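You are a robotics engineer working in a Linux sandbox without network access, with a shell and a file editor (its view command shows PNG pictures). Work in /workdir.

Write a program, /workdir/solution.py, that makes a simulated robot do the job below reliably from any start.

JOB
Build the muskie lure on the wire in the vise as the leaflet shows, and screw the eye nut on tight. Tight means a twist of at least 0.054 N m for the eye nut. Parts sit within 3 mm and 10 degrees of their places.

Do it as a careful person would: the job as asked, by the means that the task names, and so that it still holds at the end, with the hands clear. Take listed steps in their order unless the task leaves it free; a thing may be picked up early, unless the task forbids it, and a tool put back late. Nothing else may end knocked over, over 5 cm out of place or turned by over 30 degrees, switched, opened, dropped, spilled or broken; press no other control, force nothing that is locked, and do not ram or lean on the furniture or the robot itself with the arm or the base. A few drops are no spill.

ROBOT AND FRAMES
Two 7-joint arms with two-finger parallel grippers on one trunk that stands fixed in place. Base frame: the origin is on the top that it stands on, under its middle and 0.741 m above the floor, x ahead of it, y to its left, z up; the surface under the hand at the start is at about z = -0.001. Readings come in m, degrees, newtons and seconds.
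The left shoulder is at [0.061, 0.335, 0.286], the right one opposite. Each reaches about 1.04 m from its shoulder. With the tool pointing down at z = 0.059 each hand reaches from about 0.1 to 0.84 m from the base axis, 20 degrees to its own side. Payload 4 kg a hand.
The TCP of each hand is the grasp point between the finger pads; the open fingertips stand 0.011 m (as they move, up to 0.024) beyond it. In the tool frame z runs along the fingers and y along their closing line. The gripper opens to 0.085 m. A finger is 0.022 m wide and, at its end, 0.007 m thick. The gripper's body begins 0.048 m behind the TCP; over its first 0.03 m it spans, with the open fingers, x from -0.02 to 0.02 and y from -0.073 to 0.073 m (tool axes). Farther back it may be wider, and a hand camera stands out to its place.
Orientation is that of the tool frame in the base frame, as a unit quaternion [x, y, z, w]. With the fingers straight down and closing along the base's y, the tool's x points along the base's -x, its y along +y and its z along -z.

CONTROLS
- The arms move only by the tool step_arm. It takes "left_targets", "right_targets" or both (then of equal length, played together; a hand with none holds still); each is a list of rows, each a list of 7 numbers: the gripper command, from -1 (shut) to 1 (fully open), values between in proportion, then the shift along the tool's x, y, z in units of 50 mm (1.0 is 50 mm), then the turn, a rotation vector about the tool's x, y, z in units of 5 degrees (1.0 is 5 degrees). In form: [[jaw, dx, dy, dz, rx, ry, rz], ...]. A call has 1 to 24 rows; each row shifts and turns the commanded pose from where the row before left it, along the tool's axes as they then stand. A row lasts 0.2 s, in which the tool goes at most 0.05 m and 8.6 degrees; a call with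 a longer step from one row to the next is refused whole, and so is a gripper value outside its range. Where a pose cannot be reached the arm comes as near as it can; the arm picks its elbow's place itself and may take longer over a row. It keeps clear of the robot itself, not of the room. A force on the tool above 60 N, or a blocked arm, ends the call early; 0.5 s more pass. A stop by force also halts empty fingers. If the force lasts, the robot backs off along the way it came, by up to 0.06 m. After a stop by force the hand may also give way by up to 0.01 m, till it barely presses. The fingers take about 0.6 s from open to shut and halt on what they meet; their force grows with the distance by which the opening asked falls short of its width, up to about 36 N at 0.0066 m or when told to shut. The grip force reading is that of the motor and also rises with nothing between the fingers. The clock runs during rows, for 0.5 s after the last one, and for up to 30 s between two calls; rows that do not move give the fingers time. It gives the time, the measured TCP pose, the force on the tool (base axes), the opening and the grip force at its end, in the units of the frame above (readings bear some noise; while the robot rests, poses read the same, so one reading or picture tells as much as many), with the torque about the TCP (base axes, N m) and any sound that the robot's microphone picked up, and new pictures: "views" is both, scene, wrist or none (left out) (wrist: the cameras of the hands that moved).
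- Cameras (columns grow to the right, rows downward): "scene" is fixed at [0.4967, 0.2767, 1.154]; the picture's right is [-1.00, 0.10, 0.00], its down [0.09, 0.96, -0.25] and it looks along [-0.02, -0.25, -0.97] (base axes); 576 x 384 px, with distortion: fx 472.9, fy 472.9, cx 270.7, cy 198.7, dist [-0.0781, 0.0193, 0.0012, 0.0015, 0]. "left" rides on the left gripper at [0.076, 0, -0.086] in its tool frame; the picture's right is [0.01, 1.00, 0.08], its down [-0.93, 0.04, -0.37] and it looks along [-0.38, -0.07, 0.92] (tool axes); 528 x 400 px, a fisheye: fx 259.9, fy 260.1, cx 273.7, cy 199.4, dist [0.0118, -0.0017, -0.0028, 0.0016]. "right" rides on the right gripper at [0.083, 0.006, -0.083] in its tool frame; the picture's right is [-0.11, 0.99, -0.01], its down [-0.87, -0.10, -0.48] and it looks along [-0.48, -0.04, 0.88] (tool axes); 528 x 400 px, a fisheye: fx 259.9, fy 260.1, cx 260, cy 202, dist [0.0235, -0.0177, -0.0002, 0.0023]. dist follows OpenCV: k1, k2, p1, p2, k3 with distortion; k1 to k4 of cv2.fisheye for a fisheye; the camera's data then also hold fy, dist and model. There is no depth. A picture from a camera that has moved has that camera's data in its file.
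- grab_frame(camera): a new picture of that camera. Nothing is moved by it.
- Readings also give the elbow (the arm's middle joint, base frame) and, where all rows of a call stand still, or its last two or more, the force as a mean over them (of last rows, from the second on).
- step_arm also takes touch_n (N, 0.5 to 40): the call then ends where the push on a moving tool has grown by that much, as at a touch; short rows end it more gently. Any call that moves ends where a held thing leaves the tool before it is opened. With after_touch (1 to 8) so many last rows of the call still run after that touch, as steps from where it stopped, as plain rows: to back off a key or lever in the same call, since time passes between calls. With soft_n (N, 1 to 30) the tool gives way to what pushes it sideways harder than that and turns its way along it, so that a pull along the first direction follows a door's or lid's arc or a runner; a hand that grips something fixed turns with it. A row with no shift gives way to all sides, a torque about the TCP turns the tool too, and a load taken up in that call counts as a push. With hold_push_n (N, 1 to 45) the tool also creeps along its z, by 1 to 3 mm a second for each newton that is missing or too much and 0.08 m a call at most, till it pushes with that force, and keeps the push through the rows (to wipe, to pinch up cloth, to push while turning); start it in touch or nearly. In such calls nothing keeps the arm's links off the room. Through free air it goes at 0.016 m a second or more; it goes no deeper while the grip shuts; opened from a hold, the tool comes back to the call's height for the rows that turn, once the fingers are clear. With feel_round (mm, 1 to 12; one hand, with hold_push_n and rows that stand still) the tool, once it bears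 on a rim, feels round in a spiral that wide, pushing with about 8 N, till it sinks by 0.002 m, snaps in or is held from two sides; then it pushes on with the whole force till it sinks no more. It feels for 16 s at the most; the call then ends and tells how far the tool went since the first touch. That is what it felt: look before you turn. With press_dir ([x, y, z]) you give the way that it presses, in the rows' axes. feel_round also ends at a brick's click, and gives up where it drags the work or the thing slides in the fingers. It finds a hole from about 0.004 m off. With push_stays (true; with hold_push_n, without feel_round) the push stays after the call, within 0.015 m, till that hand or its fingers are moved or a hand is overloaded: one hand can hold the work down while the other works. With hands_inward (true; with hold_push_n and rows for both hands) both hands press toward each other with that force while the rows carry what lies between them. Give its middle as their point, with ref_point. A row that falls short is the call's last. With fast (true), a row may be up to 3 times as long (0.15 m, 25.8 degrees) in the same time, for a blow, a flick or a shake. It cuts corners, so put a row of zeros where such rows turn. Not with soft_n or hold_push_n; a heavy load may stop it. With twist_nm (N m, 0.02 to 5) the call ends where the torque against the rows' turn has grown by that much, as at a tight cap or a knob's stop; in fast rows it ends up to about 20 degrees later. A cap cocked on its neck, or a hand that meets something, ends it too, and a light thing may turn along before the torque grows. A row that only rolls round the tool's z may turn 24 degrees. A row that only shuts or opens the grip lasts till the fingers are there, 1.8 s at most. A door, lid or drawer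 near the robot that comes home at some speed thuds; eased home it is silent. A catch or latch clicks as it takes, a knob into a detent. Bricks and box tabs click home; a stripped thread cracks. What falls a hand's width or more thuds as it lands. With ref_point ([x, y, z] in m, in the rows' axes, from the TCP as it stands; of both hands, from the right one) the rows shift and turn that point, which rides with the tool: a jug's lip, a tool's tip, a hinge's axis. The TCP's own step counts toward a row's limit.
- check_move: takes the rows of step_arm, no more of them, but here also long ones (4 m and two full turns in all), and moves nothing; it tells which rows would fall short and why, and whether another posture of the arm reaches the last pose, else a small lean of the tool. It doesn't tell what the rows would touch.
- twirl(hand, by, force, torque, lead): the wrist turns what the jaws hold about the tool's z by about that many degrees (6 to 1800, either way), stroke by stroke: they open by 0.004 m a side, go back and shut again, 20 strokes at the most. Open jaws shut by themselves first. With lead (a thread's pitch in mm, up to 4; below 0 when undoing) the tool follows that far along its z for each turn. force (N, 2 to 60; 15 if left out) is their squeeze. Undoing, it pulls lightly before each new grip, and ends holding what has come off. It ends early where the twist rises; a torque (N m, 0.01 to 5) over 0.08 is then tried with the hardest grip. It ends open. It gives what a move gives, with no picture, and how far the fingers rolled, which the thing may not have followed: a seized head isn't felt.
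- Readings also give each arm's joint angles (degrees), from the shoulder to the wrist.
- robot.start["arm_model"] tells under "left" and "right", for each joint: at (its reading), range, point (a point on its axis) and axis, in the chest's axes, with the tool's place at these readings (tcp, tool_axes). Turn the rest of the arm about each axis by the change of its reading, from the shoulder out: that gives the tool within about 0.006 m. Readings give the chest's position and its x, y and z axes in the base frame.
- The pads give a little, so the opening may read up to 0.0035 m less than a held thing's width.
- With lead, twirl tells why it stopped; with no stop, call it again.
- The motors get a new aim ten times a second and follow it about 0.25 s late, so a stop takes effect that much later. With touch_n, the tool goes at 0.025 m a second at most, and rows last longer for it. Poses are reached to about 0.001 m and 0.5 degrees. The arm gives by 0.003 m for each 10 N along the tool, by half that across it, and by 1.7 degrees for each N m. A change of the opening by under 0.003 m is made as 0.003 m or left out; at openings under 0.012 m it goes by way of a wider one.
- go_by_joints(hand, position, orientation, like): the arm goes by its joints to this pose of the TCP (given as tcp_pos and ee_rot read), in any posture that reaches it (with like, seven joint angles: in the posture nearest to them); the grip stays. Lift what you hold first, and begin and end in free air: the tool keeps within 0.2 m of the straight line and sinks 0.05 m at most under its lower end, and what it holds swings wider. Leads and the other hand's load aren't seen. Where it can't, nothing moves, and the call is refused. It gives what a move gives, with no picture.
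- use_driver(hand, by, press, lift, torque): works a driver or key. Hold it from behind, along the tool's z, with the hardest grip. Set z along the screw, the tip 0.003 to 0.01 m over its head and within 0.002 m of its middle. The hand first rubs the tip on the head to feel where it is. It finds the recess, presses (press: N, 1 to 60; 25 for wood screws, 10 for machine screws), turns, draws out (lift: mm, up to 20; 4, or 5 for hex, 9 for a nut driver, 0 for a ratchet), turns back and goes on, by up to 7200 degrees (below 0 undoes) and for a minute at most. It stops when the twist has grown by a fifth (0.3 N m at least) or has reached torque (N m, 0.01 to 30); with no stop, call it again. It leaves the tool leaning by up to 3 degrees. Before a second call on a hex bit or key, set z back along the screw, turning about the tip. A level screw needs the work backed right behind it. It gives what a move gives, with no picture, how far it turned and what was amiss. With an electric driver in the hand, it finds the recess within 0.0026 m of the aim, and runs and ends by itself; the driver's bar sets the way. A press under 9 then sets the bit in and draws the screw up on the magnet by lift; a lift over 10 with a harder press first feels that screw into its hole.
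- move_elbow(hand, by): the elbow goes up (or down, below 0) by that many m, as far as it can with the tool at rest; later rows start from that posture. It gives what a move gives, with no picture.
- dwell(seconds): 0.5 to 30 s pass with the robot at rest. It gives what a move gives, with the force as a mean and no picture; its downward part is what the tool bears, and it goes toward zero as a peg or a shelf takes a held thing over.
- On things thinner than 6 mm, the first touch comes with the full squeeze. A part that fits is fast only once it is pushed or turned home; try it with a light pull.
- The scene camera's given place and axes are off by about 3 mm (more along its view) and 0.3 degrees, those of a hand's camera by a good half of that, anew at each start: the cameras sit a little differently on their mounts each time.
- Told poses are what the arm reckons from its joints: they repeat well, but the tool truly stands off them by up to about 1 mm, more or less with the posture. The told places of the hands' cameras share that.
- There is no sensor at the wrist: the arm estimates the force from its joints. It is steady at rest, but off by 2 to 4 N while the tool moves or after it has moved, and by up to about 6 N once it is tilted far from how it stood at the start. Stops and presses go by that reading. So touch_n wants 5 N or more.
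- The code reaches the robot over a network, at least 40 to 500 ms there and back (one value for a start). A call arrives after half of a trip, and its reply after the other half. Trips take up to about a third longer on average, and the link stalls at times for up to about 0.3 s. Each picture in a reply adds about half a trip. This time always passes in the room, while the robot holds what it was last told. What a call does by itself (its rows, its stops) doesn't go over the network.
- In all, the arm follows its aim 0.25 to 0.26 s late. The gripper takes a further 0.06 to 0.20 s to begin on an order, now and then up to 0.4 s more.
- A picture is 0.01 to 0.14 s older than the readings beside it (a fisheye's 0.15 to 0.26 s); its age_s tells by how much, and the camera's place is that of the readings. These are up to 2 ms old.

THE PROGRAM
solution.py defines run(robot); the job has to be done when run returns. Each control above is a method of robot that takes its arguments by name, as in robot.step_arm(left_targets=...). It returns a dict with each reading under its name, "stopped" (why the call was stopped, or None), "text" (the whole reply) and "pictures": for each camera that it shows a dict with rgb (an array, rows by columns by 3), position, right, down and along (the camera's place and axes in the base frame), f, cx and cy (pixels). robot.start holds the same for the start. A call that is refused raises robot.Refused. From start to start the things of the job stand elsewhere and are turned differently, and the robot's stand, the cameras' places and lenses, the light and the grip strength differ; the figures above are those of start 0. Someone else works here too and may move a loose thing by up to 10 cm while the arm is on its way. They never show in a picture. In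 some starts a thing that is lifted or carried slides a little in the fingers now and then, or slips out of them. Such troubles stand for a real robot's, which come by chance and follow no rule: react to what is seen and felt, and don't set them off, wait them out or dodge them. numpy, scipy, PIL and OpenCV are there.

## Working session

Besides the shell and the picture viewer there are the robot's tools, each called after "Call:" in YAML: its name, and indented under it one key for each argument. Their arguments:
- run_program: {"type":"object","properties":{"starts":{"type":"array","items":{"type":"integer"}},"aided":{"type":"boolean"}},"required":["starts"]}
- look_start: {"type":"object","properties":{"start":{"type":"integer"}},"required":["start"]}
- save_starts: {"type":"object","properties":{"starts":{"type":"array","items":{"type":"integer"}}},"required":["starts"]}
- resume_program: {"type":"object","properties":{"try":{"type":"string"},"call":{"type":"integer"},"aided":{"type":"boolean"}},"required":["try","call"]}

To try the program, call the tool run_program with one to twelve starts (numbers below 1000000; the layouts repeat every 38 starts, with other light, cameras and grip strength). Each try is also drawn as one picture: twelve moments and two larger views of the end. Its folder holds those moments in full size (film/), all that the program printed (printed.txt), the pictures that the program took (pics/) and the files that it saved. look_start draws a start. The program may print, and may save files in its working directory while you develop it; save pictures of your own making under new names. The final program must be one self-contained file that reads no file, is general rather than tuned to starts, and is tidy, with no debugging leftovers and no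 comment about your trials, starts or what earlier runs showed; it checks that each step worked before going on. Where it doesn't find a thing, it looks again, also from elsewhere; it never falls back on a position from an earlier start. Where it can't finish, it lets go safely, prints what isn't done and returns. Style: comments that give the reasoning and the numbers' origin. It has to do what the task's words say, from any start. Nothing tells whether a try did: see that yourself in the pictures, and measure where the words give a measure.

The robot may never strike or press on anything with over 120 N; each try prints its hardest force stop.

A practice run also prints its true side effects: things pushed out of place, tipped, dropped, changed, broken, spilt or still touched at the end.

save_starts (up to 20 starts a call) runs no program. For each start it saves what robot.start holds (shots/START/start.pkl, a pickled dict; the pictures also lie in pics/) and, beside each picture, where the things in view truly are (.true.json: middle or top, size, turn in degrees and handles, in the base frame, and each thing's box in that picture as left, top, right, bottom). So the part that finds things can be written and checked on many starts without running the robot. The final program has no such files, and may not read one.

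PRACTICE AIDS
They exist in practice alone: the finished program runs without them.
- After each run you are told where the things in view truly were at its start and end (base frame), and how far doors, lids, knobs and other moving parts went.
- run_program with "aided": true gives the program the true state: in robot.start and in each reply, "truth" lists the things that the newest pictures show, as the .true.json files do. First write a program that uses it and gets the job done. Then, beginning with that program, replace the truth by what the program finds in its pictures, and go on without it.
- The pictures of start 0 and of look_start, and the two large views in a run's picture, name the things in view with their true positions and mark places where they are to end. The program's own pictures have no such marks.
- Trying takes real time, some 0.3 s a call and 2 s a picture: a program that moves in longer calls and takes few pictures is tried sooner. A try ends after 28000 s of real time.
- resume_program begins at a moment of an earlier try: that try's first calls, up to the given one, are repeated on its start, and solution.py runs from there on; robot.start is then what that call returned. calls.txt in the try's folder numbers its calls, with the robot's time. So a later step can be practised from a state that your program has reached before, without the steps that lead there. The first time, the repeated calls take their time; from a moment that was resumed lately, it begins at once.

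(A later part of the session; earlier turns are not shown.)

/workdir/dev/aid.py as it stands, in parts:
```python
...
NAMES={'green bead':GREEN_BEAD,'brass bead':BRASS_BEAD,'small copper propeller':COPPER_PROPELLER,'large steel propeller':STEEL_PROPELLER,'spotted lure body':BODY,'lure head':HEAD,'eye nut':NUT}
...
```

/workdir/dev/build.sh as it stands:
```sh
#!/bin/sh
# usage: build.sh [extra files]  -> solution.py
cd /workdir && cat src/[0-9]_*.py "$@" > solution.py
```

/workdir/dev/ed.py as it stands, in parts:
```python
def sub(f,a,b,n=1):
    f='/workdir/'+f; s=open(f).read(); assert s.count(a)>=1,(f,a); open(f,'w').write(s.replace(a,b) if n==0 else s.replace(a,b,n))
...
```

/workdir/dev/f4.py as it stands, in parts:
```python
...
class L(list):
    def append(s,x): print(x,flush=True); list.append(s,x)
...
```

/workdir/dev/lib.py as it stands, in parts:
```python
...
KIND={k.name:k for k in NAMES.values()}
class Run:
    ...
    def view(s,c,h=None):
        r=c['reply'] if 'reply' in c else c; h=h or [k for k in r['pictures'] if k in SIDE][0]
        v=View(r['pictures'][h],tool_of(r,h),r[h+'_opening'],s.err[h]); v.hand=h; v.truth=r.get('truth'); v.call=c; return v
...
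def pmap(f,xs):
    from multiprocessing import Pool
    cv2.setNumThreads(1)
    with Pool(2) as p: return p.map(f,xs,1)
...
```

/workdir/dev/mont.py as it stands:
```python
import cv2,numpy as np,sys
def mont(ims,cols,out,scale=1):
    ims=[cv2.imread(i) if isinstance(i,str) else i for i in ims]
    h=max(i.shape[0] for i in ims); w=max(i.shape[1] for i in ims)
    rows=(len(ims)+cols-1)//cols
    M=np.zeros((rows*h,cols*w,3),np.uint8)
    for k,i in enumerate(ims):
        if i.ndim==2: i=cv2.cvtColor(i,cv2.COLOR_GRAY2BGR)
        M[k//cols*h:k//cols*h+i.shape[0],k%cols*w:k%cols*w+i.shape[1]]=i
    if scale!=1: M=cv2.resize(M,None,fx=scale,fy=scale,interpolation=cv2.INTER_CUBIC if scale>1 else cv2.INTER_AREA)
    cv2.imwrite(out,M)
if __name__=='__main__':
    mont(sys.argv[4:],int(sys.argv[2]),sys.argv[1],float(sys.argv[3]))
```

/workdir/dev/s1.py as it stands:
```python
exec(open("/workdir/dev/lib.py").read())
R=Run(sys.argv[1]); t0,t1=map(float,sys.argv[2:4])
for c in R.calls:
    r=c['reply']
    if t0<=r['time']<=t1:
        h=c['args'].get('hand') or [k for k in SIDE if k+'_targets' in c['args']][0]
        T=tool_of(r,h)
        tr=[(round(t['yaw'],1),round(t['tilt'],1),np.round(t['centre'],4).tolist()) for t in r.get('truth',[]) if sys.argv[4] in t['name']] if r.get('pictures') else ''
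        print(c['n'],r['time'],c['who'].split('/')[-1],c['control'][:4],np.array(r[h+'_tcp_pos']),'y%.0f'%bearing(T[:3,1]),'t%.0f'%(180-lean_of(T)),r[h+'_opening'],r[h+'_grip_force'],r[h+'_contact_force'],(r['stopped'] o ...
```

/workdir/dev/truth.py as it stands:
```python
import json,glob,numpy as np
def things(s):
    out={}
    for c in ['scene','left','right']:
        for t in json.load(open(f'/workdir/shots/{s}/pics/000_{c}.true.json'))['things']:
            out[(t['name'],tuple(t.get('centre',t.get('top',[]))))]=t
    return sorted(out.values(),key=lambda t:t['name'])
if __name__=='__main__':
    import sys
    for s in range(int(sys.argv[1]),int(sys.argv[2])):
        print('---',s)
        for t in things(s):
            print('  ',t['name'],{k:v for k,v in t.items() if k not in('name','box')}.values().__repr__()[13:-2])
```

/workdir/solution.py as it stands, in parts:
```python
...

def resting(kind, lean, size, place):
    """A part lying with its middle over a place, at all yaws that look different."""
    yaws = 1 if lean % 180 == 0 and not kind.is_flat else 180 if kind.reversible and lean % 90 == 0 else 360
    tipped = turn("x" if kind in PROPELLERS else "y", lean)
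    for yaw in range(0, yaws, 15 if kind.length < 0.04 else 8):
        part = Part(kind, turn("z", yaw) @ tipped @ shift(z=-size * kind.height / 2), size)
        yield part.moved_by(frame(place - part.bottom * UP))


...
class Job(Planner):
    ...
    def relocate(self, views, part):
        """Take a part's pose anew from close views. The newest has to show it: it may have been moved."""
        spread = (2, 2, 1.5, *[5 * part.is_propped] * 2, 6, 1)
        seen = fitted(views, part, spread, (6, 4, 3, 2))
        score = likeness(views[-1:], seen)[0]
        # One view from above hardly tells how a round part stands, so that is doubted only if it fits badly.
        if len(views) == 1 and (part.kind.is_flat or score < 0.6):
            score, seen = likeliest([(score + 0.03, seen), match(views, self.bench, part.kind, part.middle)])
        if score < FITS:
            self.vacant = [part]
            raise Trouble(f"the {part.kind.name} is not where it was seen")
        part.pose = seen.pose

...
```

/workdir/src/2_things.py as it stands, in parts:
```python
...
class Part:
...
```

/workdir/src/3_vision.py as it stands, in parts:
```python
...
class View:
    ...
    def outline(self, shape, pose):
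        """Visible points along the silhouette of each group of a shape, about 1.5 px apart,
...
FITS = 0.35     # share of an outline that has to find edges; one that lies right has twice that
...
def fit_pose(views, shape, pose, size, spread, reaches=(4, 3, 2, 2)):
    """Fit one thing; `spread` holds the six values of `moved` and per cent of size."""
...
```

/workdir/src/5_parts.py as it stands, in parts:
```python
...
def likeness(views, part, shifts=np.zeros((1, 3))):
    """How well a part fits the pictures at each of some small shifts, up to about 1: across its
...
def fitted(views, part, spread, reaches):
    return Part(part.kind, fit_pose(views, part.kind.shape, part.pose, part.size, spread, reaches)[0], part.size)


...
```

View /workdir/view/a.png

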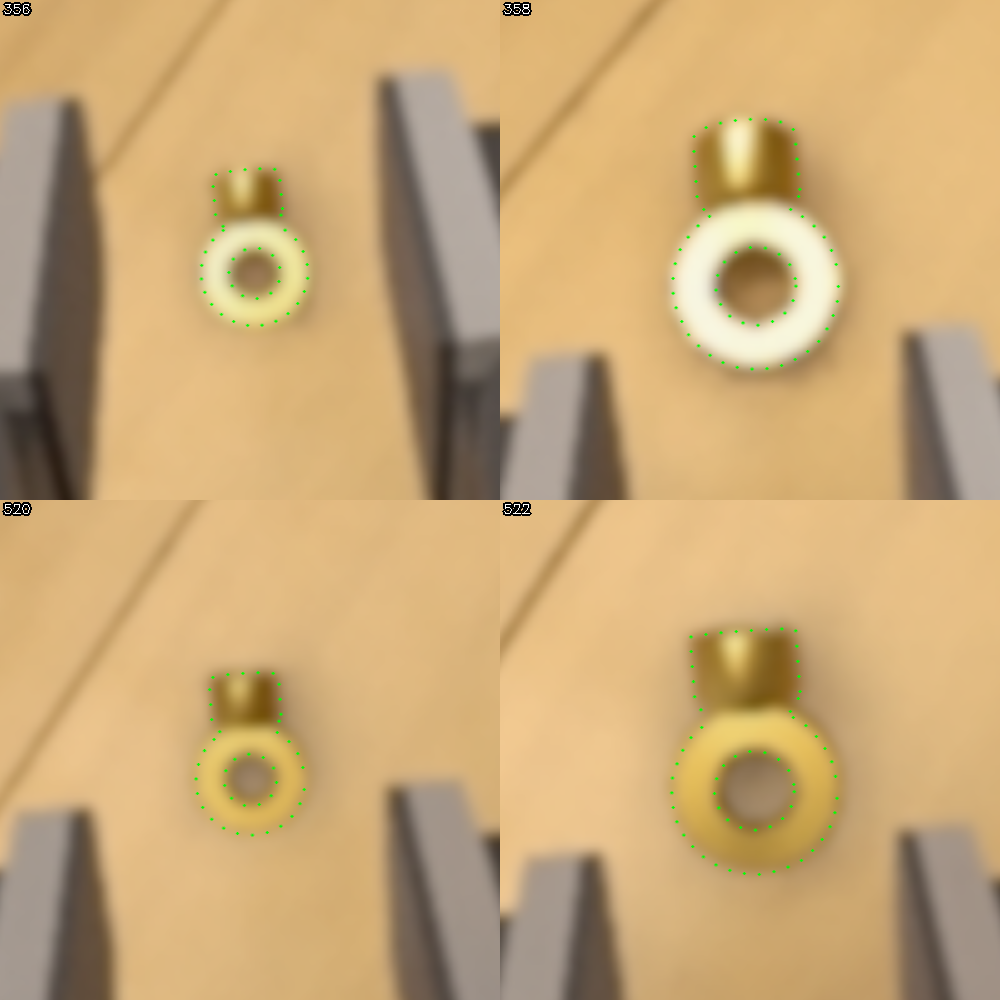

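```bash
cd /workdir/dev; sed -n 120,212p ../src/3_vision.py; cat > x2.py <<'EOF'
exec(open("/workdir/dev/lib.py").read())
def one(name):
    R=Run(name); out=[]; prev=None
    for c in R.calls:
        if c['who'].split('/')[-1]=='approach' and c['reply'].get('pictures'):
            v=R.view(c); p=Part(KIND[c['wanted'][0]],c['wanted'][1],R.bench.size)
            vs=[prev[1],v] if prev and prev[0]==c['n']-2 else [v]
            prev=(c['n'],v)
            sp=(2,2,1.5,*[5*p.is_propped]*2,6,1)
            seen=fitted(vs,p,sp,(6,4,3,2)); L=likeness([v],seen)[0]
            share=fit_pose([v],p.kind.shape,seen.pose,p.size,(.5,.5,.5,0,0,1,0),(2,))[2]
            d=min((norm(t['centre']-seen.middle) for t in c['reply']['truth'] if NAMES.get(t['name']) is p.kind),default=9)
            out.append((name,c['n'],p.kind.name,len(vs),L,share,d*1e3))
    return out
names=[os.path.basename(d) for d in sorted(glob.glob('/workdir/runs/03[389]_start*'))]
res=sum(pmap(one,names),[]); pickle.dump(res,open('x2.pkl','wb'))
for r in res:
    if r[4]<0.5 or r[5]<0.6 or r[6]>4: print('%s %d %s v%d L%.2f S%.2f d%.1f'%r)
print(len(res))
EOF
time python3 x2.py
```

```text
        return offsets[np.arange(len(best)), best], distinct[np.arange(len(best)), best]


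DARK = 15       # grey levels added before ratios are taken, so that grain in the dark stays small
FAINT = 0.15    # relative change of colour over 2 px that wood grain and soft shadows stay under
FITS = 0.35     # share of an outline that has to find edges; one that lies right has twice that


def fit_outlines(sights_at, spread, reaches=(4, 3, 2, 2)):
    """Find the values for which the outlines of `sights_at(values)`, a list of (view, shape,
    pose), lie on edges. `spread` tells how far each value may be from 0, `reaches` how many
    pixels each round searches. Also gives the share of the outlines that found an edge."""
    change, share, unknowns = np.zeros(len(spread)), 0.0, np.eye(len(spread))
    for reach in reaches:
        nudged = [sights_at((change + unknown / 100) * spread) for unknown in unknowns]
        rows = []
        for i, (view, shape, pose) in enumerate(sights_at(change * spread)):
            points, pixels, normals = view.outline(shape, pose)
            if len(points):
                own = apply(inv(pose), points)
                moves = view.project(np.array([apply(sights[i][2], own) for sights in nudged])) - pixels
                rows.append(np.column_stack([*(100 * (moves * normals).sum(axis=-1)),
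                                             *view.nearest_edges(pixels, normals, reach)]))
        if not rows:
            return change * spread, 0.0
        rows = np.vstack(rows)
        slopes, offsets, distinct = rows[:, :-2], rows[:, -2], rows[:, -1]
        step = np.zeros(len(spread))
        for tolerance in (reach, reach / 2, reach / 3, reach / 3):   # edges of other things drop out
            weights = distinct / (1 + ((offsets - slopes @ step) / tolerance) ** 2) ** 2
            weights /= 4   # neighbouring points share their errors, so four count as one
            step = np.linalg.solve(slopes.T * weights @ slopes + unknowns,
                                   slopes.T @ (weights * offsets) - change)
        change += step
        share = np.mean(distinct * np.exp(-(offsets - slopes @ step) ** 2 / 2))
    return change * spread, share


def moved(pose, by):
    """A pose shifted by by[:3] mm and turned on the spot by by[3:6] degrees, in base axes."""
    axes = Rotation.from_rotvec(by[3:6], degrees=True).as_matrix() @ pose[:3, :3]
    return frame(pose[:3, 3] + MM * np.asarray(by[:3]), axes)


def fit_pose(views, shape, pose, size, spread, reaches=(4, 3, 2, 2)):
    """Fit one thing; `spread` holds the six values of `moved` and per cent of size."""
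    def sights_at(by):
        return [(view, shape, scaled(moved(pose, by), size * (1 + by[6] / 100))) for view in views]

    by, share = fit_outlines(sights_at, spread, reaches)
    return moved(pose, by), size * (1 + by[6] / 100), share


def sweep(views, mix, marks, middle, half_span, cell, yaws):
    """Slide an outline over the table at each yaw and score how much a mix of the log colours
    rises into it. `marks` are rows of (x, y, z, inward x, inward y). Each picture is projected
    onto the marks' heights, so only what really lies at those heights agrees between views.
    Gives the grid of places, the best score at each and its yaw."""
    marks = np.array(marks, float)
    inner, pad = int(half_span / cell), int(norm(marks[:, :2], axis=1).max() / cell) + 1
    line = cell * np.arange(-inner - pad, inner + pad + 1)
    grid = np.stack(np.meshgrid(line, line, [0], indexing="ij"), axis=-1)[:, :, 0] + middle
    slopes = {}
    for height in set(marks[:, 2]):
        total, count = 0, 1
        for view in views:
            shade = cv2.GaussianBlur(np.log(view.rgb + DARK) @ np.float32(mix), (0, 0), cell / 0.005)
            plan = cv2.GaussianBlur(sample(shade, view.project(grid + height * UP)), (0, 0), 1)
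            shown = cv2.erode(view.sees(grid + height * UP).astype(np.float32), np.ones((5, 5)))
            slope = np.array(np.gradient(plan))
            total, count = total + shown * slope / (norm(slope, axis=0) + FAINT / 2), count + shown
        slopes[height] = total / count
    scores = np.zeros((len(yaws), 2 * inner + 1, 2 * inner + 1), np.float32)
    for score, yaw in zip(scores, yaws):
        axes = turn("z", yaw)[:2, :2]
        for mark in marks:
            i, j = pad + (axes @ mark[:2] / cell).round().astype(int)
            window = slopes[mark[2]][:, i:i + len(score), j:j + len(score)]
            inward = np.float32(axes @ mark[3:] / len(marks))
            score += inward[0] * window[0] + inward[1] * window[1]
    return grid[pad:-pad, pad:-pad], scores.max(axis=0), np.asarray(yaws)[scores.argmax(axis=0)]


def best_of(places, scores, yaws, allowed=True):
    at = np.unravel_index(np.argmax(scores * allowed), scores.shape)
    return frame(places[at]) @ turn("z", yaws[at]), scores[at]


def rectangle_marks(slab):
    """Marks for sweep along the rim of a box's top."""
    x, y, z = corners(slab).max(axis=0)
    return [mark for t in np.linspace(-0.85, 0.85, 8) for s in (-1, 1)
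            for mark in ((s * x, t * y, z, -s, 0), (t * x, s * y, z, 0, -s))]
033_start114 335 steel propeller v1 L0.72 S0.59 d0.7
033_start114 337 steel propeller v2 L0.65 S0.58 d1.3
033_start115 349 steel propeller v2 L0.70 S0.52 d0.3
033_start118 175 copper propeller v1 L0.29 S0.36 d5.3
033_start118 377 steel propeller v1 L0.82 S0.58 d1.0
033_start118 379 steel propeller v2 L-0.09 S0.02 d55.5
033_start118 410 steel propeller v2 L0.85 S0.55 d0.3
033_start119 327 steel propeller v1 L0.58 S0.49 d0.7
033_start119 329 steel propeller v2 L0.41 S0.42 d0.7
033_start120 131 copper propeller v1 L0.15 S0.28 d4.7
033_start120 423 steel propeller v2 L0.80 S0.52 d1.7
033_start122 336 steel propeller v2 L0.88 S0.50 d0.5
033_start126 442 eye nut v1 L0.23 S0.30 d7.6
033_start127 213 spotted body v1 L0.41 S0.50 d1.8
033_start127 215 spotted body v2 L0.46 S0.53 d1.8
033_start127 345 steel propeller v1 L0.76 S0.55 d1.2
033_start127 347 steel propeller v2 L0.79 S0.45 d1.6
033_start159 90 copper propeller v2 L-0.03 S0.02 d99.8
033_start159 468 steel propeller v2 L0.76 S0.53 d0.7
033_start192 137 brass bead v2 L0.56 S0.52 d2.1
033_start192 358 steel propeller v1 L0.80 S0.55 d0.7
033_start192 360 steel propeller v2 L0.79 S0.38 d0.8
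033_start86 327 steel propeller v1 L0.28 S0.29 d8.2
033_start86 334 steel propeller v2 L-0.07 S0.04 d78.8
033_start86 367 steel propeller v2 L0.89 S0.60 d0.1
038_start2001 210 spotted body v2 L0.84 S0.52 d0.8
038_start2001 246 brass bead v2 L0.78 S0.54 d1.8
038_start2001 342 steel propeller v2 L0.71 S0.46 d0.9
038_start2002 145 copper propeller v1 L0.70 S0.60 d0.8
038_start2002 147 copper propeller v2 L0.58 S0.59 d0.7
038_start2002 385 steel propeller v1 L0.83 S0.52 d1.0
038_start2002 387 steel propeller v2 L0.82 S0.48 d0.8
038_start2004 173 spotted body v2 L0.63 S0.57 d1.2
038_start2004 289 steel propeller v2 L0.89 S0.55 d0.8
038_start2006 81 steel propeller v1 L0.72 S0.49 d0.6
038_start2006 83 steel propeller v2 L0.75 S0.57 d0.4
038_start2006 411 steel propeller v1 L0.64 S0.54 d1.9
038_start2006 413 steel propeller v2 L0.66 S0.54 d1.9
038_start2007 296 brass bead v2 L0.69 S0.55 d1.1
038_start2007 375 steel propeller v2 L0.85 S0.57 d1.4
038_start2008 239 spotted body v1 L0.77 S0.52 d0.4
038_start2009 329 steel propeller v2 L0.69 S0.54 d0.7
038_start2011 208 brass bead v2 L-0.11 S0.01 d52.4
038_start2011 388 spotted body v1 L0.77 S0.57 d0.6
038_start2011 390 spotted body v2 L0.80 S0.58 d1.6
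038_start2011 530 steel propeller v2 L0.82 S0.53 d1.1
038_start2012 292 brass bead v2 L0.62 S0.48 d1.9
038_start2014 217 spotted body v2 L0.87 S0.60 d1.3
038_start2014 335 steel propeller v2 L0.68 S0.58 d0.4
038_start2015 317 brass bead v2 L0.78 S0.46 d2.1
038_start2015 432 steel propeller v1 L0.64 S0.52 d2.2
038_start2015 434 steel propeller v2 L0.65 S0.48 d2.1
038_start2017 293 steel propeller v1 L0.67 S0.58 d2.1
038_start2017 295 steel propeller v2 L0.72 S0.46 d1.9
039_start2000 355 steel propeller v2 L0.80 S0.58 d1.8
039_start2003 145 brass bead v1 L0.38 S0.64 d0.8
039_start2003 191 spotted body v1 L0.66 S0.58 d1.3
039_start2003 230 brass bead v1 L0.59 S0.56 d1.0
039_start2003 315 steel propeller v1 L0.83 S0.59 d1.5
039_start2003 317 steel propeller v2 L0.85 S0.53 d1.0
039_start2003 356 eye nut v1 L0.38 S0.83 d0.7
039_start2003 358 eye nut v2 L0.31 S0.85 d0.8
039_start2005 58 green bead v2 L-0.06 S0.05 d74.7
039_start2005 142 copper propeller v2 L0.62 S0.56 d1.2
039_start2005 446 eye nut v1 L0.23 S0.37 d5.8
039_start2010 150 copper propeller v2 L-0.03 S0.06 d71.0
039_start2010 388 steel propeller v2 L0.78 S0.56 d0.8
039_start2013 225 brass bead v2 L-0.10 S0.01 d84.2
039_start2013 397 steel propeller v1 L0.88 S0.59 d1.1
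039_start2013 399 steel propeller v2 L0.92 S0.48 d1.7
039_start2016 241 brass bead v2 L-0.12 S0.02 d75.1
039_start2016 358 steel propeller v1 L0.78 S0.57 d0.7
039_start2016 360 steel propeller v2 L0.81 S0.56 d1.2
039_start2019 471 steel propeller v1 L0.72 S0.56 d1.0
039_start2019 473 steel propeller v2 L0.67 S0.52 d1.1
039_start2021 50 green bead v2 L-0.09 S0.01 d79.9
039_start2021 377 steel propeller v2 L0.83 S0.55 d0.9
039_start2022 327 steel propeller v1 L0.72 S0.48 d1.7
039_start2022 329 steel propeller v2 L0.65 S0.41 d1.7
039_start2023 148 brass bead v2 L0.73 S0.59 d1.6
039_start2023 268 red head v2 L0.77 S0.59 d3.2
039_start2023 438 steel propeller v1 L0.61 S0.48 d0.6
039_start2023 440 steel propeller v2 L-0.00 S0.04 d56.8
039_start2023 469 steel propeller v1 L0.63 S0.49 d0.6
039_start2023 471 steel propeller v2 L0.60 S0.43 d0.9
039_start2024 389 steel propeller v1 L0.16 S0.27 d7.6
039_start2024 391 steel propeller v2 L0.72 S0.54 d1.0
039_start2025 122 brass bead v1 L0.77 S0.59 d1.4
039_start2025 167 green bead v2 L-0.10 S0.01 d76.0
039_start2025 436 steel propeller v1 L0.70 S0.56 d1.4
039_start2025 438 steel propeller v2 L0.72 S0.51 d0.9
726
real	0m6.264s
user	0m10.254s
sys	0m1.305s
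```

```bash
cd /workdir/dev; python3 s1.py 039_start2010 215 240 copper | cut -c1-200; echo; python3 s1.py 039_start2024 150 180 steel | cut -c1-200; echo; python3 s1.py 039_start2024 275 300 steel | cut -c1-200; python3 w1.py 039_start2024 150 180
```

```text
104 216.1 go go_b [ 0.571  -0.4645  0.4495] y-120 t20 0.02 0.1 [-2.4, 1.4, 1.8]  
105 218.7 go go_b [ 0.4661 -0.0893  0.2718] y-95 t9 0.02 0.0 [-2.2, 1.3, -0.4]  
106 221.4 go go_b [0.1358 0.0043 0.1352] y-71 t12 0.02 0.0 [0.0, -0.7, 0.3]  
107 222.2 approach step [0.1363 0.0045 0.1353] y-71 t12 0.02 0.1 [0.0, -1.1, 0.2]  
108 223.1 approach step [0.1363 0.0045 0.1353] y-71 t12 0.02 0.0 [0.0, -1.2, 0.2]  [(-72.0, 0, [0.129, 0.002, 0.012])]
109 224.7 approach step [0.1354 0.0053 0.0783] y-72 t12 0.02 0.1 [-2.3, 0.3, 0.9]  
110 225.6 approach step [0.1354 0.0053 0.078 ] y-72 t12 0.02 0.0 [-1.1, 0.8, 0.9]  [(-72.0, 0, [0.129, 0.002, 0.012])]
111 226.7 pick step [0.1316 0.0028 0.0605] y-72 t12 0.02 0.0 [-1.6, 0.5, 2.2]  
112 228.2 pick step [0.1273 0.0015 0.0424] y-72 t12 0.02 0.1 [-2.4, -0.4, 0.4]  
113 229.0 pick step [0.1273 0.0024 0.0412] y-72 t12 0.02 0.0 [-2.6, 0.1, -0.3]  
114 229.8 pick step [0.1278 0.0025 0.0405] y-72 t12 0.02 0.3 [-2.7, 0.5, 1.3]  
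115 230.5 pick step [0.1278 0.0026 0.0404] y-72 t12 0.02 0.4 [-2.7, 0.3, 2.4]  
116 231.3 pick step [0.1279 0.0027 0.0403] y-72 t12 0.02 0.3 [-2.8, 0.2, 4.8]  
117 232.1 pick step [0.1277 0.0023 0.0405] y-72 t12 0.02 0.2 [-2.2, 1.6, 0.1]  
118 233.0 pick step [0.1278 0.0024 0.0405] y-72 t12 0.02 0.0 [-2.3, 1.6, -0.2]  [(-69.0, 3, [0.129, 0.001, 0.012])]
119 234.3 pick step [0.1291 0.0019 0.041 ] y-67 t12 0.02 0.0 [-1.1, 0.2, 1.6]  
120 235.6 pick step [0.1287 0.0036 0.0432] y-67 t12 0.0 31.4 [-0.6, -0.8, 1.2] stopped in row 1 (right hand): the held  
121 236.6 free_hands step [0.1288 0.0037 0.0432] y-67 t12 0.0 28.9 [-0.9, -0.9, 1.1]  
122 237.6 free_hands step [0.1287 0.0036 0.043 ] y-67 t12 0.008 0.0 [-1.9, -0.3, 1.6]  
123 239.1 free_hands step [0.1293 0.0031 0.1317] y-67 t12 0.008 0.1 [-1.4, -0.4, -0.6]  

49 151.3 go go_b [ 0.3124 -0.7662  0.6314] y-150 t33 0.0853 0.0 [-1.1, 0.5, 0.8]  
50 154.6 go go_b [ 0.5282 -0.0975  0.4062] y-163 t15 0.0155 0.1 [-1.9, -0.5, 1.6]  
51 157.1 go go_b [ 0.3427 -0.2691  0.1375] y141 t12 0.0155 0.0 [-1.3, -1.1, -0.6]  
52 158.8 approach step [ 0.3421 -0.2709  0.1381] y140 t12 0.0155 0.2 [0.9, -1.5, -0.5]  
53 160.1 approach step [ 0.3423 -0.2708  0.1378] y140 t12 0.0155 0.0 [0.9, -1.5, -0.6]  [(140.0, 180, [0.355, -0.254, -0.002])]
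54 162.2 approach step [ 0.3435 -0.2728  0.0621] y142 t12 0.0155 0.0 [0.0, -1.4, 1.1]  
55 163.4 approach step [ 0.3433 -0.2724  0.0622] y142 t12 0.0155 0.0 [-1.2, -1.5, 0.7]  [(140.0, 180, [0.355, -0.254, -0.002])]
56 164.8 pick step [ 0.3453 -0.2673  0.0442] y140 t12 0.0155 0.1 [-3.4, -1.6, -0.3]  
57 166.6 pick step [ 0.348  -0.2643  0.027 ] y140 t12 0.0155 0.1 [-1.3, -0.9, 2.0]  
58 167.6 pick step [ 0.3479 -0.2646  0.0264] y140 t12 0.0155 0.0 [-2.0, -1.3, 1.8]  
59 168.6 pick step [ 0.3478 -0.2648  0.0249] y140 t12 0.0155 0.1 [-2.0, -0.4, 2.0]  
60 169.6 pick step [ 0.3479 -0.2649  0.0243] y140 t12 0.0155 0.0 [-0.7, -0.1, 2.0]  
61 170.6 pick step [ 0.3478 -0.2649  0.024 ] y140 t12 0.0155 0.0 [-1.0, -0.1, 3.2]  
62 171.6 pick step [ 0.3479 -0.265   0.0238] y140 t12 0.0155 0.7 [-1.2, 0.5, 5.2]  
63 172.6 pick step [ 0.3477 -0.2648  0.0243] y140 t12 0.0155 0.0 [-0.5, -0.3, 0.6]  
64 173.8 pick step [ 0.3477 -0.2648  0.0244] y140 t12 0.0155 0.1 [-0.4, -0.1, 0.3]  [(139.0, 177, [0.355, -0.254, -0.002])]
65 175.3 pick step [ 0.3493 -0.2634  0.0244] y142 t12 0.0155 0.1 [-1.4, -0.6, 0.8]  
66 176.9 pick step [ 0.3488 -0.2639  0.0268] y142 t12 0.0 33.5 [-1.3, -1.6, 3.2]  
67 178.1 free_hands step [ 0.3489 -0.2639  0.0268] y142 t12 0.0 34.0 [-1.3, -1.6, 3.2]  
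68 179.3 free_hands step [ 0.3484 -0.2635  0.0261] y142 t12 0.0083 1.0 [-0.3, -1.5, 4.4]  

97 276.0 go go_b [ 0.3377 -0.26    0.1366] y109 t12 0.0158 0.0 [-1.5, -1.0, 0.5]  
98 276.9 approach step [ 0.3376 -0.2601  0.138 ] y109 t12 0.0158 0.1 [-0.9, -0.8, 0.0]  
99 278.1 approach step [ 0.3373 -0.2602  0.1374] y109 t12 0.0158 0.1 [-0.9, -0.8, -0.1]  [(139.0, 180, [0.356, -0.253, -0.002])]
100 280.3 approach step [ 0.3374 -0.261   0.0626] y109 t12 0.0158 0.0 [-3.1, -0.8, 0.9]  
101 281.4 approach step [ 0.3373 -0.2608  0.0625] y109 t12 0.0158 0.2 [-3.5, -1.3, -0.4]  [(139.0, 180, [0.356, -0.253, -0.002])]
102 283.6 pick step [ 0.3414 -0.2597  0.045 ] y109 t12 0.0158 0.1 [-0.3, -0.9, 0.6]  
103 285.4 pick step [ 0.3448 -0.2589  0.0276] y108 t12 0.0158 0.0 [-1.0, 0.5, 0.8]  
104 286.4 pick step [ 0.3447 -0.2587  0.0268] y108 t12 0.0158 0.0 [-1.9, 1.7, 0.8]  
105 287.4 pick step [ 0.3447 -0.2587  0.0255] y108 t12 0.0158 0.1 [-1.9, 1.0, 0.2]  
106 288.4 pick step [ 0.3445 -0.2589  0.0234] y108 t12 0.0158 0.1 [-3.2, 0.5, -0.6]  
107 289.4 pick step [ 0.3445 -0.2592  0.0225] y108 t12 0.0158 0.1 [-3.0, 0.9, 0.7]  
108 290.4 pick step [ 0.3446 -0.259   0.0216] y108 t12 0.0158 0.0 [-1.9, 0.3, 2.1]  
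109 291.4 pick step [ 0.3447 -0.259   0.0215] y108 t12 0.0158 0.3 [-2.1, 0.7, 3.5]  
110 292.6 pick step [ 0.3447 -0.259   0.0214] y108 t12 0.0158 0.5 [-1.8, 0.5, 4.1]  [(132.0, 144, [0.359, -0.252, 0.0])]
111 294.2 pick step [ 0.3443 -0.2587  0.0217] y108 t12 0.0119 43.6 [-2.2, 2.3, 5.8]  
112 295.6 pick step [ 0.3441 -0.2582  0.03  ] y108 t12 0.0119 43.9 [-0.4, -1.1, -0.8]  
113 297.6 pick step [ 0.3444 -0.2583  0.1366] y108 t12 0.0119 43.9 [-0.7, -0.5, 0.2]  
114 299.8 set_down go_b [ 0.4798 -0.2115  0.357 ] y139 t28 0.0119 44.0 [-0.6, 0.5, 1.6]  
```

View /workdir/view/a.png

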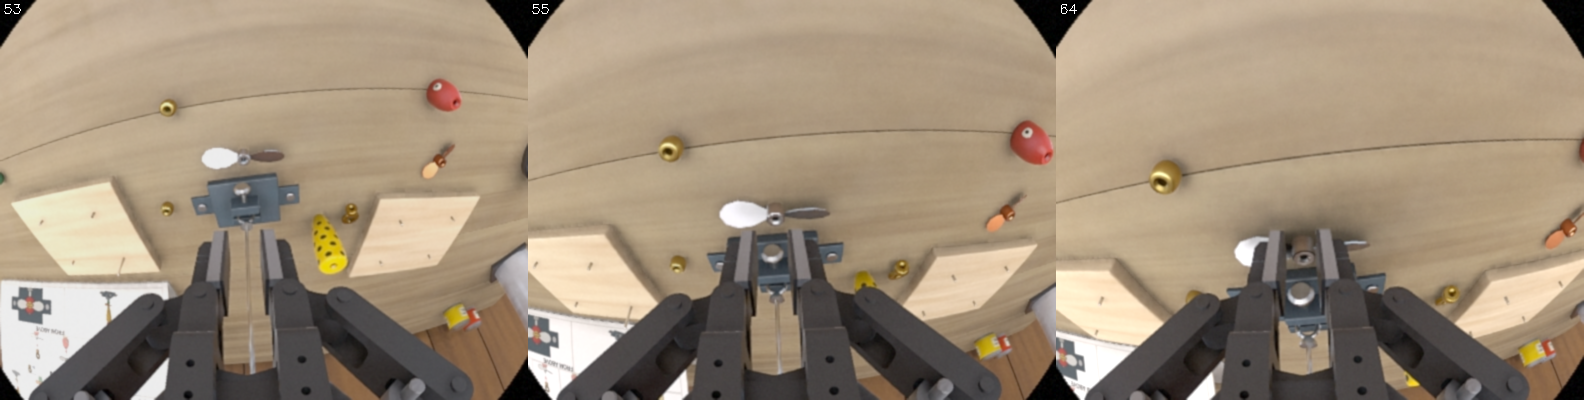

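```bash
cd /workdir/dev; cat ed.py; cat > e1.py <<'EOF'
from ed import *
sub(J,'''        if score < FITS:
            self.vacant = [part]
''','''        # Glare can hide a part's tint, but not its outline.
        if score < FITS and edge_share(views[-1], seen) < 1.5 * FITS:
            self.vacant = [part]
''')
sub(P,'''def resting(kind, lean, size, place):''','''def edge_share(view, part):
    return fit_pose([view], part.kind.shape, part.pose, part.size, (0.5, 0.5, 0.5, 0, 0, 1, 0), (2,))[2]


def resting(kind, lean, size, place):''')
EOF
python3 e1.py; cd ..; dev/build.sh; python3 -m pyflakes solution.py 2>&1 | head; sed -n 1,120p src/3_vision.py; cat src/4_bench.py
```

```text
def sub(f,a,b,n=1):
    f='/workdir/'+f; s=open(f).read(); assert s.count(a)>=1,(f,a); open(f,'w').write(s.replace(a,b) if n==0 else s.replace(a,b,n))
def between(f,a,b,new):
    f='/workdir/'+f; s=open(f).read(); i=s.index(a); j=s.index(b,i) if b else len(s); open(f,'w').write(s[:i]+new+s[j:])
G,T,V,B,P,A,PL,J=['src/%s.py'%x for x in('1_geometry','2_things','3_vision','4_bench','5_parts','6_arm','7_plan','8_job')]
python3.13: No module named pyflakes


# ---------------------------------------------------------------- pictures and outlines

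def sample(image, pixels):
    """Interpolated values at pixel positions of any shape; zero outside the image."""
    flat = pixels.reshape(-1, pixels.shape[-2], 2).astype(np.float32)
    return cv2.remap(image, flat, None, cv2.INTER_LINEAR).reshape(pixels.shape[:-1] + image.shape[2:])


class View:
    """A hand camera's picture, with the pose and the opening of that hand."""

    def __init__(self, picture, tool, opening, mount_error):
        self.rgb = cv2.GaussianBlur(picture["rgb"].astype(np.float32), (0, 0), 0.7)
        self.tool, self.opening = tool, opening
        self.told = frame(picture["position"], np.transpose([picture[k] for k in ("right", "down", "along")]))
        self.correct(mount_error)
        self.focal = np.array([picture["f"], picture["fy"]])
        self.centre = np.array([picture["cx"], picture["cy"]]) - 0.5   # told from the first pixel's corner
        self.distortion = np.append(picture["dist"][::-1], 1)

    def correct(self, mount_error):
        """Put the camera where it truly sits; `mount_error` is a small move in the tool frame."""
        camera = self.tool @ mount_error @ inv(self.tool) @ self.told
        self.eye, self.axes = camera[:3, 3], camera[:3, :3].T

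    def local(self, points):
        return (points - self.eye) @ self.axes.T

    def project(self, points):
        """Pixels by OpenCV's fisheye model; what lies far off the axis ends outside the picture."""
        local = self.local(points)
        off_axis = np.minimum(np.arctan2(norm(local[..., :2], axis=-1), local[..., 2]), 1.4)
        radius = off_axis * np.polyval(self.distortion, off_axis ** 2)
        return unit(local[..., :2]) * radius[..., None] * self.focal + self.centre

    def cover(self, clouds):
        """Mask of the pixels behind convex clouds of points."""
        mask = np.zeros(self.rgb.shape[:2], np.uint8)
        for cloud in clouds:
            cv2.fillConvexPoly(mask, cv2.convexHull(self.project(cloud).round().astype(np.int32)), 1)
        return mask

    @cached_property
    def clear(self):
        """1 where the room shows: inside the lens's circle and not behind the fingers."""
        rows, columns = np.indices(self.rgb.shape[:2])
        in_lens = np.hypot(columns - self.centre[0], rows - self.centre[1]) < self.focal[0]
        fingers = self.cover(corners(piece) for piece in self.tool @ finger_boxes(self.opening))
        shown = (in_lens & (fingers == 0)).astype(np.float32)
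        return cv2.erode(shown, np.ones((5, 5)), borderType=cv2.BORDER_CONSTANT, borderValue=0)

    @cached_property
    def tints(self):
        """log(red / green), log(blue / green) and log(green). Differences of these between
        neighbouring places depend neither on the exposure nor on the colour cast."""
        return np.log(self.rgb + 6) @ np.float32([(1, 0, 0), (-1, -1, 1), (0, 1, 0)])

    def without(self, part):
        """This view with a part masked out."""
        masked = copy.copy(self)
        behind = self.cover(apply(part.model, piece) for piece in part.kind.shape[0])
        masked.clear = self.clear * (1 - cv2.dilate(behind, np.ones((5, 5))))
        return masked

    def sees(self, points):
        return sample(self.clear, self.project(points)) > 0.99

    def outline(self, shape, pose):
        """Visible points along the silhouette of each group of a shape, about 1.5 px apart,
        with their pixels and outward normals in the picture."""
        found = [np.empty((0, 6))]
        for group in shape:
            pieces = [apply(pose, piece) for piece in group]
            if min(self.local(piece)[:, 2].min() for piece in pieces) < 0.02:
                continue
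            rims = [piece[cv2.convexHull(self.flat(piece), returnPoints=False)[:, 0]] for piece in pieces]
            for rim in rims:
                sides = np.roll(rim, -1, axis=0) - rim
                ends = np.cumsum(norm(self.flat(rim + sides) - self.flat(rim), axis=1))
                count = int(np.clip(ends[-1] / 1.5, 6, 150))
                at = np.interp((np.arange(count) + 0.5) / count * ends[-1],
                               np.append(0, ends), np.arange(len(rim) + 1))
                side = at.astype(int)
                points = rim[side] + (at - side)[:, None] * sides[side]
                shown = self.sees(points)
                for other in rims:
                    if other is not rim:
                        shown &= ~self.within(points, other)
                found.append(np.hstack([points, unit(sides[side])])[shown])
        points, ahead = np.hsplit(np.vstack(found), 2)
        pixels = self.project(points)
        tangents = unit(self.project(points + 0.1 * MM * ahead) - pixels)
        return points, pixels, tangents[:, ::-1] * (1, -1)

    def flat(self, points):
        """Pixels of a pinhole camera, in which convex things stay convex."""
        local = self.local(points)
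        return (local[:, :2] / local[:, 2:] * self.focal).astype(np.float32)

    def within(self, points, rim):
        rim = self.flat(rim)
        sides, offsets = np.roll(rim, -1, axis=0) - rim, self.flat(points)[:, None] - rim
        return (sides[:, 0] * offsets[..., 1] > sides[:, 1] * offsets[..., 0]).all(axis=1)

    def nearest_edges(self, pixels, normals, reach):
        """For each outline point: how many pixels outward the likeliest edge lies, and
        how distinct it is (0 to 1)."""
        steps = np.arange(-reach - 1.5, reach + 1.6, 0.5)
        line = pixels[:, None] + steps[:, None] * normals[:, None]
        beside = normals[:, None, ::-1] * (1, -1)
        colours = sum(sample(self.rgb, line + k * beside) for k in (-1, 0, 1)) / 3
        colours /= colours.mean(axis=1, keepdims=True) + DARK
        change = norm(colours[:, 4:] - colours[:, :-4], axis=-1)
        before, here, after = change[:, :-2], change[:, 1:-1], change[:, 2:]
        offsets = steps[3:-3] + 0.25 * (after - before) / np.maximum(2 * here - before - after, 1e-6)
        distinct = (here >= np.maximum(before, after)) * here ** 2 / (here ** 2 + FAINT ** 2)
        best = np.argmax(distinct * np.exp(-(steps[3:-3] / reach) ** 2), axis=1)
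        return offsets[np.arange(len(best)), best], distinct[np.arange(len(best)), best]


# ---------------------------------------------------------------- finding the fixed things

# Edges of an open pad that stand out against the room, in tool millimetres: the far side, the
# tip and its near corner. They are the pad's 22 x 7 mm, less its rounding.
PAD_EDGES = np.array([[(-10.5, 42.6, -24), (-10.5, 42.6, 5)], [(-6, 42.6, 11), (7, 42.6, 11)],
                      [(10.5, 44, 8.5), (10.5, 47.5, 8.5)], [(10.5, 49.6, 8), (10.5, 49.6, 3)]])


def mount_shift(views):
    """How far a camera sits from its told place, from where it sees its own open fingers."""
    view = views[0]
    points, normals = [], []
    for side, edge in itertools.product((1, -1), PAD_EDGES):
        points.append(np.linspace(*(MM * edge * (1, side, 1)), 8))
        pixels = view.project(apply(view.tool, points[-1]))
        normals += [side * unit(pixels[-1] - pixels[0])[::-1] * (1, -1)] * 8
    points, normals = np.vstack(points), np.array(normals)
    still = np.median([each.rgb for each in views], axis=0)   # the room blurs away, the fingers stay
    axes = np.diag([1, 1, 2]) @ view.axes @ view.tool[:3, :3]   # the error is larger along the view
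    best = np.zeros(3)
    for step, count, width in ((0.7, 10, 1.5), (0.25, 6, 1), (0.07, 5, 1)):
        tries = best + MM * step * (np.indices([2 * count + 1] * 3).reshape(3, -1).T - count) @ axes
        pixels = view.project(apply(view.tool, points - tries[:, None]))
        contrast = sample(still, pixels + width * normals) - sample(still, pixels - width * normals)
        best = tries[np.sqrt(norm(contrast, axis=-1)).mean(axis=1).argmax()]
    return frame(best)


class Bench:
    """Where the vise, the peg boards, the leaflet and the wall stand, from views from above."""

    def __init__(self, views):
        self.is_sure = min(self.find_vise(views), self.find_boards(views), self.find_leaflet(views)) > FITS
        self.find_wall(views)
        self.pegs = []

    def find_vise(self, views):
        """Its grey-blue foot has much less red than the wood, as have the arms' own feet."""
        marks = [(sx * x, sy * y, z, sx * nx, sy * ny) for sx in (-1, 1) for sy in (-1, 1)
                 for x, y, z, nx, ny in [(0.007, 0.03, 0.006, 0, -1), (0.018, 0.03, 0.006, 0, -1),
                                         (0.029, 0.03, 0.006, 0, -1), (0.035, 0.022, 0.006, -1, 0),
                                         (0.047, 0.012, 0.006, 0, -1), (0.057, 0.005, 0.006, -1, 0)]]
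        places, scores, yaws = sweep(views, (-2, 0, 1), marks, (0.5, 0, -0.005), 0.55, 0.004, range(0, 180, 6))
        feet = np.array([(0, 0, 0), *SHOULDER.values()])
        off_robot = norm((places[:, :, None] - feet)[..., :2], axis=-1).min(axis=-1) > 0.1
        rough, _ = best_of(places, scores, yaws, off_robot)
        self.vise, _, share = fit_pose(views, VISE_SHAPE, rough, 1.0, (4, 4, 5, 0, 0, 4, 5))
        return share

    def find_boards(self, views):
        """One lies at each end of the vise, paler than its own shadow or yellower than the table."""
        fits = {1: [], -1: []}
        for mix, size in itertools.product([(1, 1, 0), (0, 2.5, -1.5)], (0.96, 1.04)):
            places, scores, yaws = sweep(views, mix, rectangle_marks(scaled(BOARD_BOX, size)),
                                         self.vise[:3, 3], 0.36, 0.005, range(0, 180, 4))
            for end in fits:
                rough, _ = best_of(places, scores, yaws, end * apply(inv(self.vise), places)[..., 0] > 0.1)
                fits[end] += [fit_pose(views, BOARD_SHAPE, pose, size, (5, 5, 0, 0, 0, 4, 4), (6, 4, 2))
                              for pose in rough @ turn("z", [0, 90])]
        self.boards, sizes, shares = zip(*(max(each, key=lambda fit: fit[2]) for each in fits.values()))
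        self.size = np.mean(sizes)
        return min(shares)

    def find_leaflet(self, views):
        """A white card, so bluer than all round it, that leans back from the vise."""
        found = []
        for size in (0.92, 0.96, 1.0, 1.04, 1.08):
            width, depth, height = size * corners(LEAFLET_BOX).max(axis=0)
            marks = [(t * width, k * depth, k * height, 0, 1 - 2 * k)
                     for t in np.linspace(-0.9, 0.9, 9) for k in (0, 1)]
            marks += 2 * [(s * width, k * depth, k * height, -s, 0) for s in (-1, 1) for k in (0.15, 0.5, 0.85)]
            places, scores, yaws = sweep(views, (-1, 0, 1.6), marks, self.vise[:3, 3], 0.6, 0.008, range(0, 360, 3))
            away = places - self.vise[:3, 3]
            behind = away[..., 1] * np.cos(np.radians(yaws)) > away[..., 0] * np.sin(np.radians(yaws))
            found.append((*best_of(places, scores, yaws, behind), size))
        pose, _, size = max(found, key=lambda one: one[1])
        pose, size, share = fit_pose(views, LEAFLET_SHAPE, pose, size, (8, 8, 0, 0, 0, 2, 2), (5, 3, 2))
        self.leaflet = scaled(pose, size)
        return share

    def peg(self, views, foot):
        """A peg's box. It is a tall one if a line darker than both its sides shows over a short one's top."""
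        line = apply(foot, np.outer(np.linspace(SHORT_PEG + 4, TALL_PEG - 3, 8), MM * UP))
        total, weights = 0, 0
        for view in (view for view in views if self.shows(view, line).all()):
            pixels = view.project(line)
            beside = 2.5 * unit(pixels[-1] - pixels[0])[::-1] * (1, -1)
            tries = pixels + np.linspace(-0.6, 0.6, 5)[:, None, None] * beside
            left, middle, right = (sample(view.tints, tries + k * beside)[..., 2] for k in (-1, 0, 1))
            weight = norm(pixels[-1] - pixels[0]) ** 2
            total += weight * np.median(np.minimum(left, right) - middle, axis=1).max()
            weights += weight
        return foot @ box(1.5, 1.5, (0, TALL_PEG if total >= weights * FAINT / 5 else SHORT_PEG))

    def find_wall(self, views):
        """The table meets the darker wall behind the leaflet. The vise is bolted on square to it."""
        back = self.vise[:3, 1] * np.sign(self.vise[:3, 1] @ self.leaflet[:3, 1])
        marks = [(0, y, 0, -1, 0) for y in np.linspace(-0.7, 0.7, 60)]
        self.wall, _ = best_of(*sweep(views, (0, 1, 0), marks, self.vise[:3, 3] + 0.57 * back, 0.03, 0.008,
                                      bearing(back) + np.arange(-2, 3)))

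    def refine(self, views_by_hand):
        """Fit the vise, the boards and a small turn of each camera to all views together. The turn
        is about the fingertips, where mount_shift has already put things right. Gives the turns."""
        shapes, rough = [VISE_SHAPE, BOARD_SHAPE, BOARD_SHAPE], [self.vise, *self.boards]

        def unpack(values):
            poses = [moved(pose, (x, y, values[0], 0, 0, yaw))
                     for pose, (x, y, yaw) in zip(rough, values[2:11].reshape(3, 3))]
            turns = [moved(np.eye(4), (0, 0, 0, *by)) for by in values[11:].reshape(2, 3)]
            return poses, self.size * (1 + values[1] / 100), dict(zip(views_by_hand, turns))

        def sights_at(values):
            poses, size, turns = unpack(values)
            return [(view, shape, view.tool @ turns[hand].T @ inv(view.tool) @ scaled(pose, size))
                    for hand, views in views_by_hand.items() for view in views
                    for shape, pose in zip(shapes, poses)]

        values, _ = fit_outlines(sights_at, [4, 3] + [3, 3, 2] * 3 + [0.2] * 6, (4, 3, 2, 2, 2))
        (self.vise, *self.boards), self.size, turns = unpack(values)
        return turns

    def add_details(self, views):
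        self.find_leaflet(views)
        self.pegs = [self.peg(views, scaled(board, self.size) @ shift(MM * x, MM * y))
                     for board in self.boards for x, y in PEG_PLACES]

    @property
    def table(self):
        return self.vise[2, 3]

    @property
    def middle(self):
        """The middle of the work, with x across the table towards the wall."""
        return frame(self.vise[:3, 3], self.wall[:3, :3])

    @property
    def tip(self):
        return apply(scaled(self.vise, self.size), WIRE_HEIGHT * MM * UP)

    def ground(self, places, overhang=2 * MM):
        """The points on the table, a board or the vise's foot that lie under `places`."""
        heights = np.full(np.shape(places)[:-1], self.table)
        for pose, slab in [(self.vise, VISE_TABS), (self.vise, VISE_FOOT), *((b, BOARD_BOX) for b in self.boards)]:
            slab = scaled(pose, self.size) @ slab
            over = abs(apply(inv(grown(slab, overhang)), places)[..., :2]).max(axis=-1) < 1
            heights[over] = corners(slab)[:, 2].max()
        return places * np.array([1, 1, 0]) + heights[..., None] * UP

    def depth_of(self, points, margin):
        """How far the deepest point lies under the ground, with a `margin` taken off each step."""
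        return (self.ground(points, -margin) - points)[:, 2].max()

    def is_by_step(self, points):
        return self.ground(points, 3 * MM)[:, 2].max() > self.ground(points, -3 * MM)[:, 2].min()

    def shows(self, view, points):
        """Whether points are in a picture, and behind neither the leaflet nor the robot's posts."""
        screens = np.vstack([[self.leaflet @ LEAFLET_BOX], TRUNK_BOXES[:5], COLUMN_BOXES])
        return view.sees(points) & ~hidden(points, view.eye, grown(screens, 2 * MM))

    def boxes(self):
        """All fixed obstacles, each grown by what its place may be off."""
        vise, boards = scaled(self.vise, self.size), [scaled(board, self.size) for board in self.boards]
        return np.array([shift(z=self.table) @ box(2000, 2000, (-500, 0)),
                         *(vise @ VISE_BOXES), grown(vise @ WIRE_BOX, MM),
                         *(board @ BOARD_BOX for board in boards),
                         *(grown(peg, MM) for peg in self.pegs),
                         *grown([self.leaflet @ LEAFLET_BOX, self.leaflet @ LEAFLET_STAND], MM),
                         self.wall @ box((-30, 500), 2000, 2000)])
```

```bash
cd /workdir; cp solution.py dev/final_v3.py; python3 -c "import solution"
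```

```text
(no output)
```

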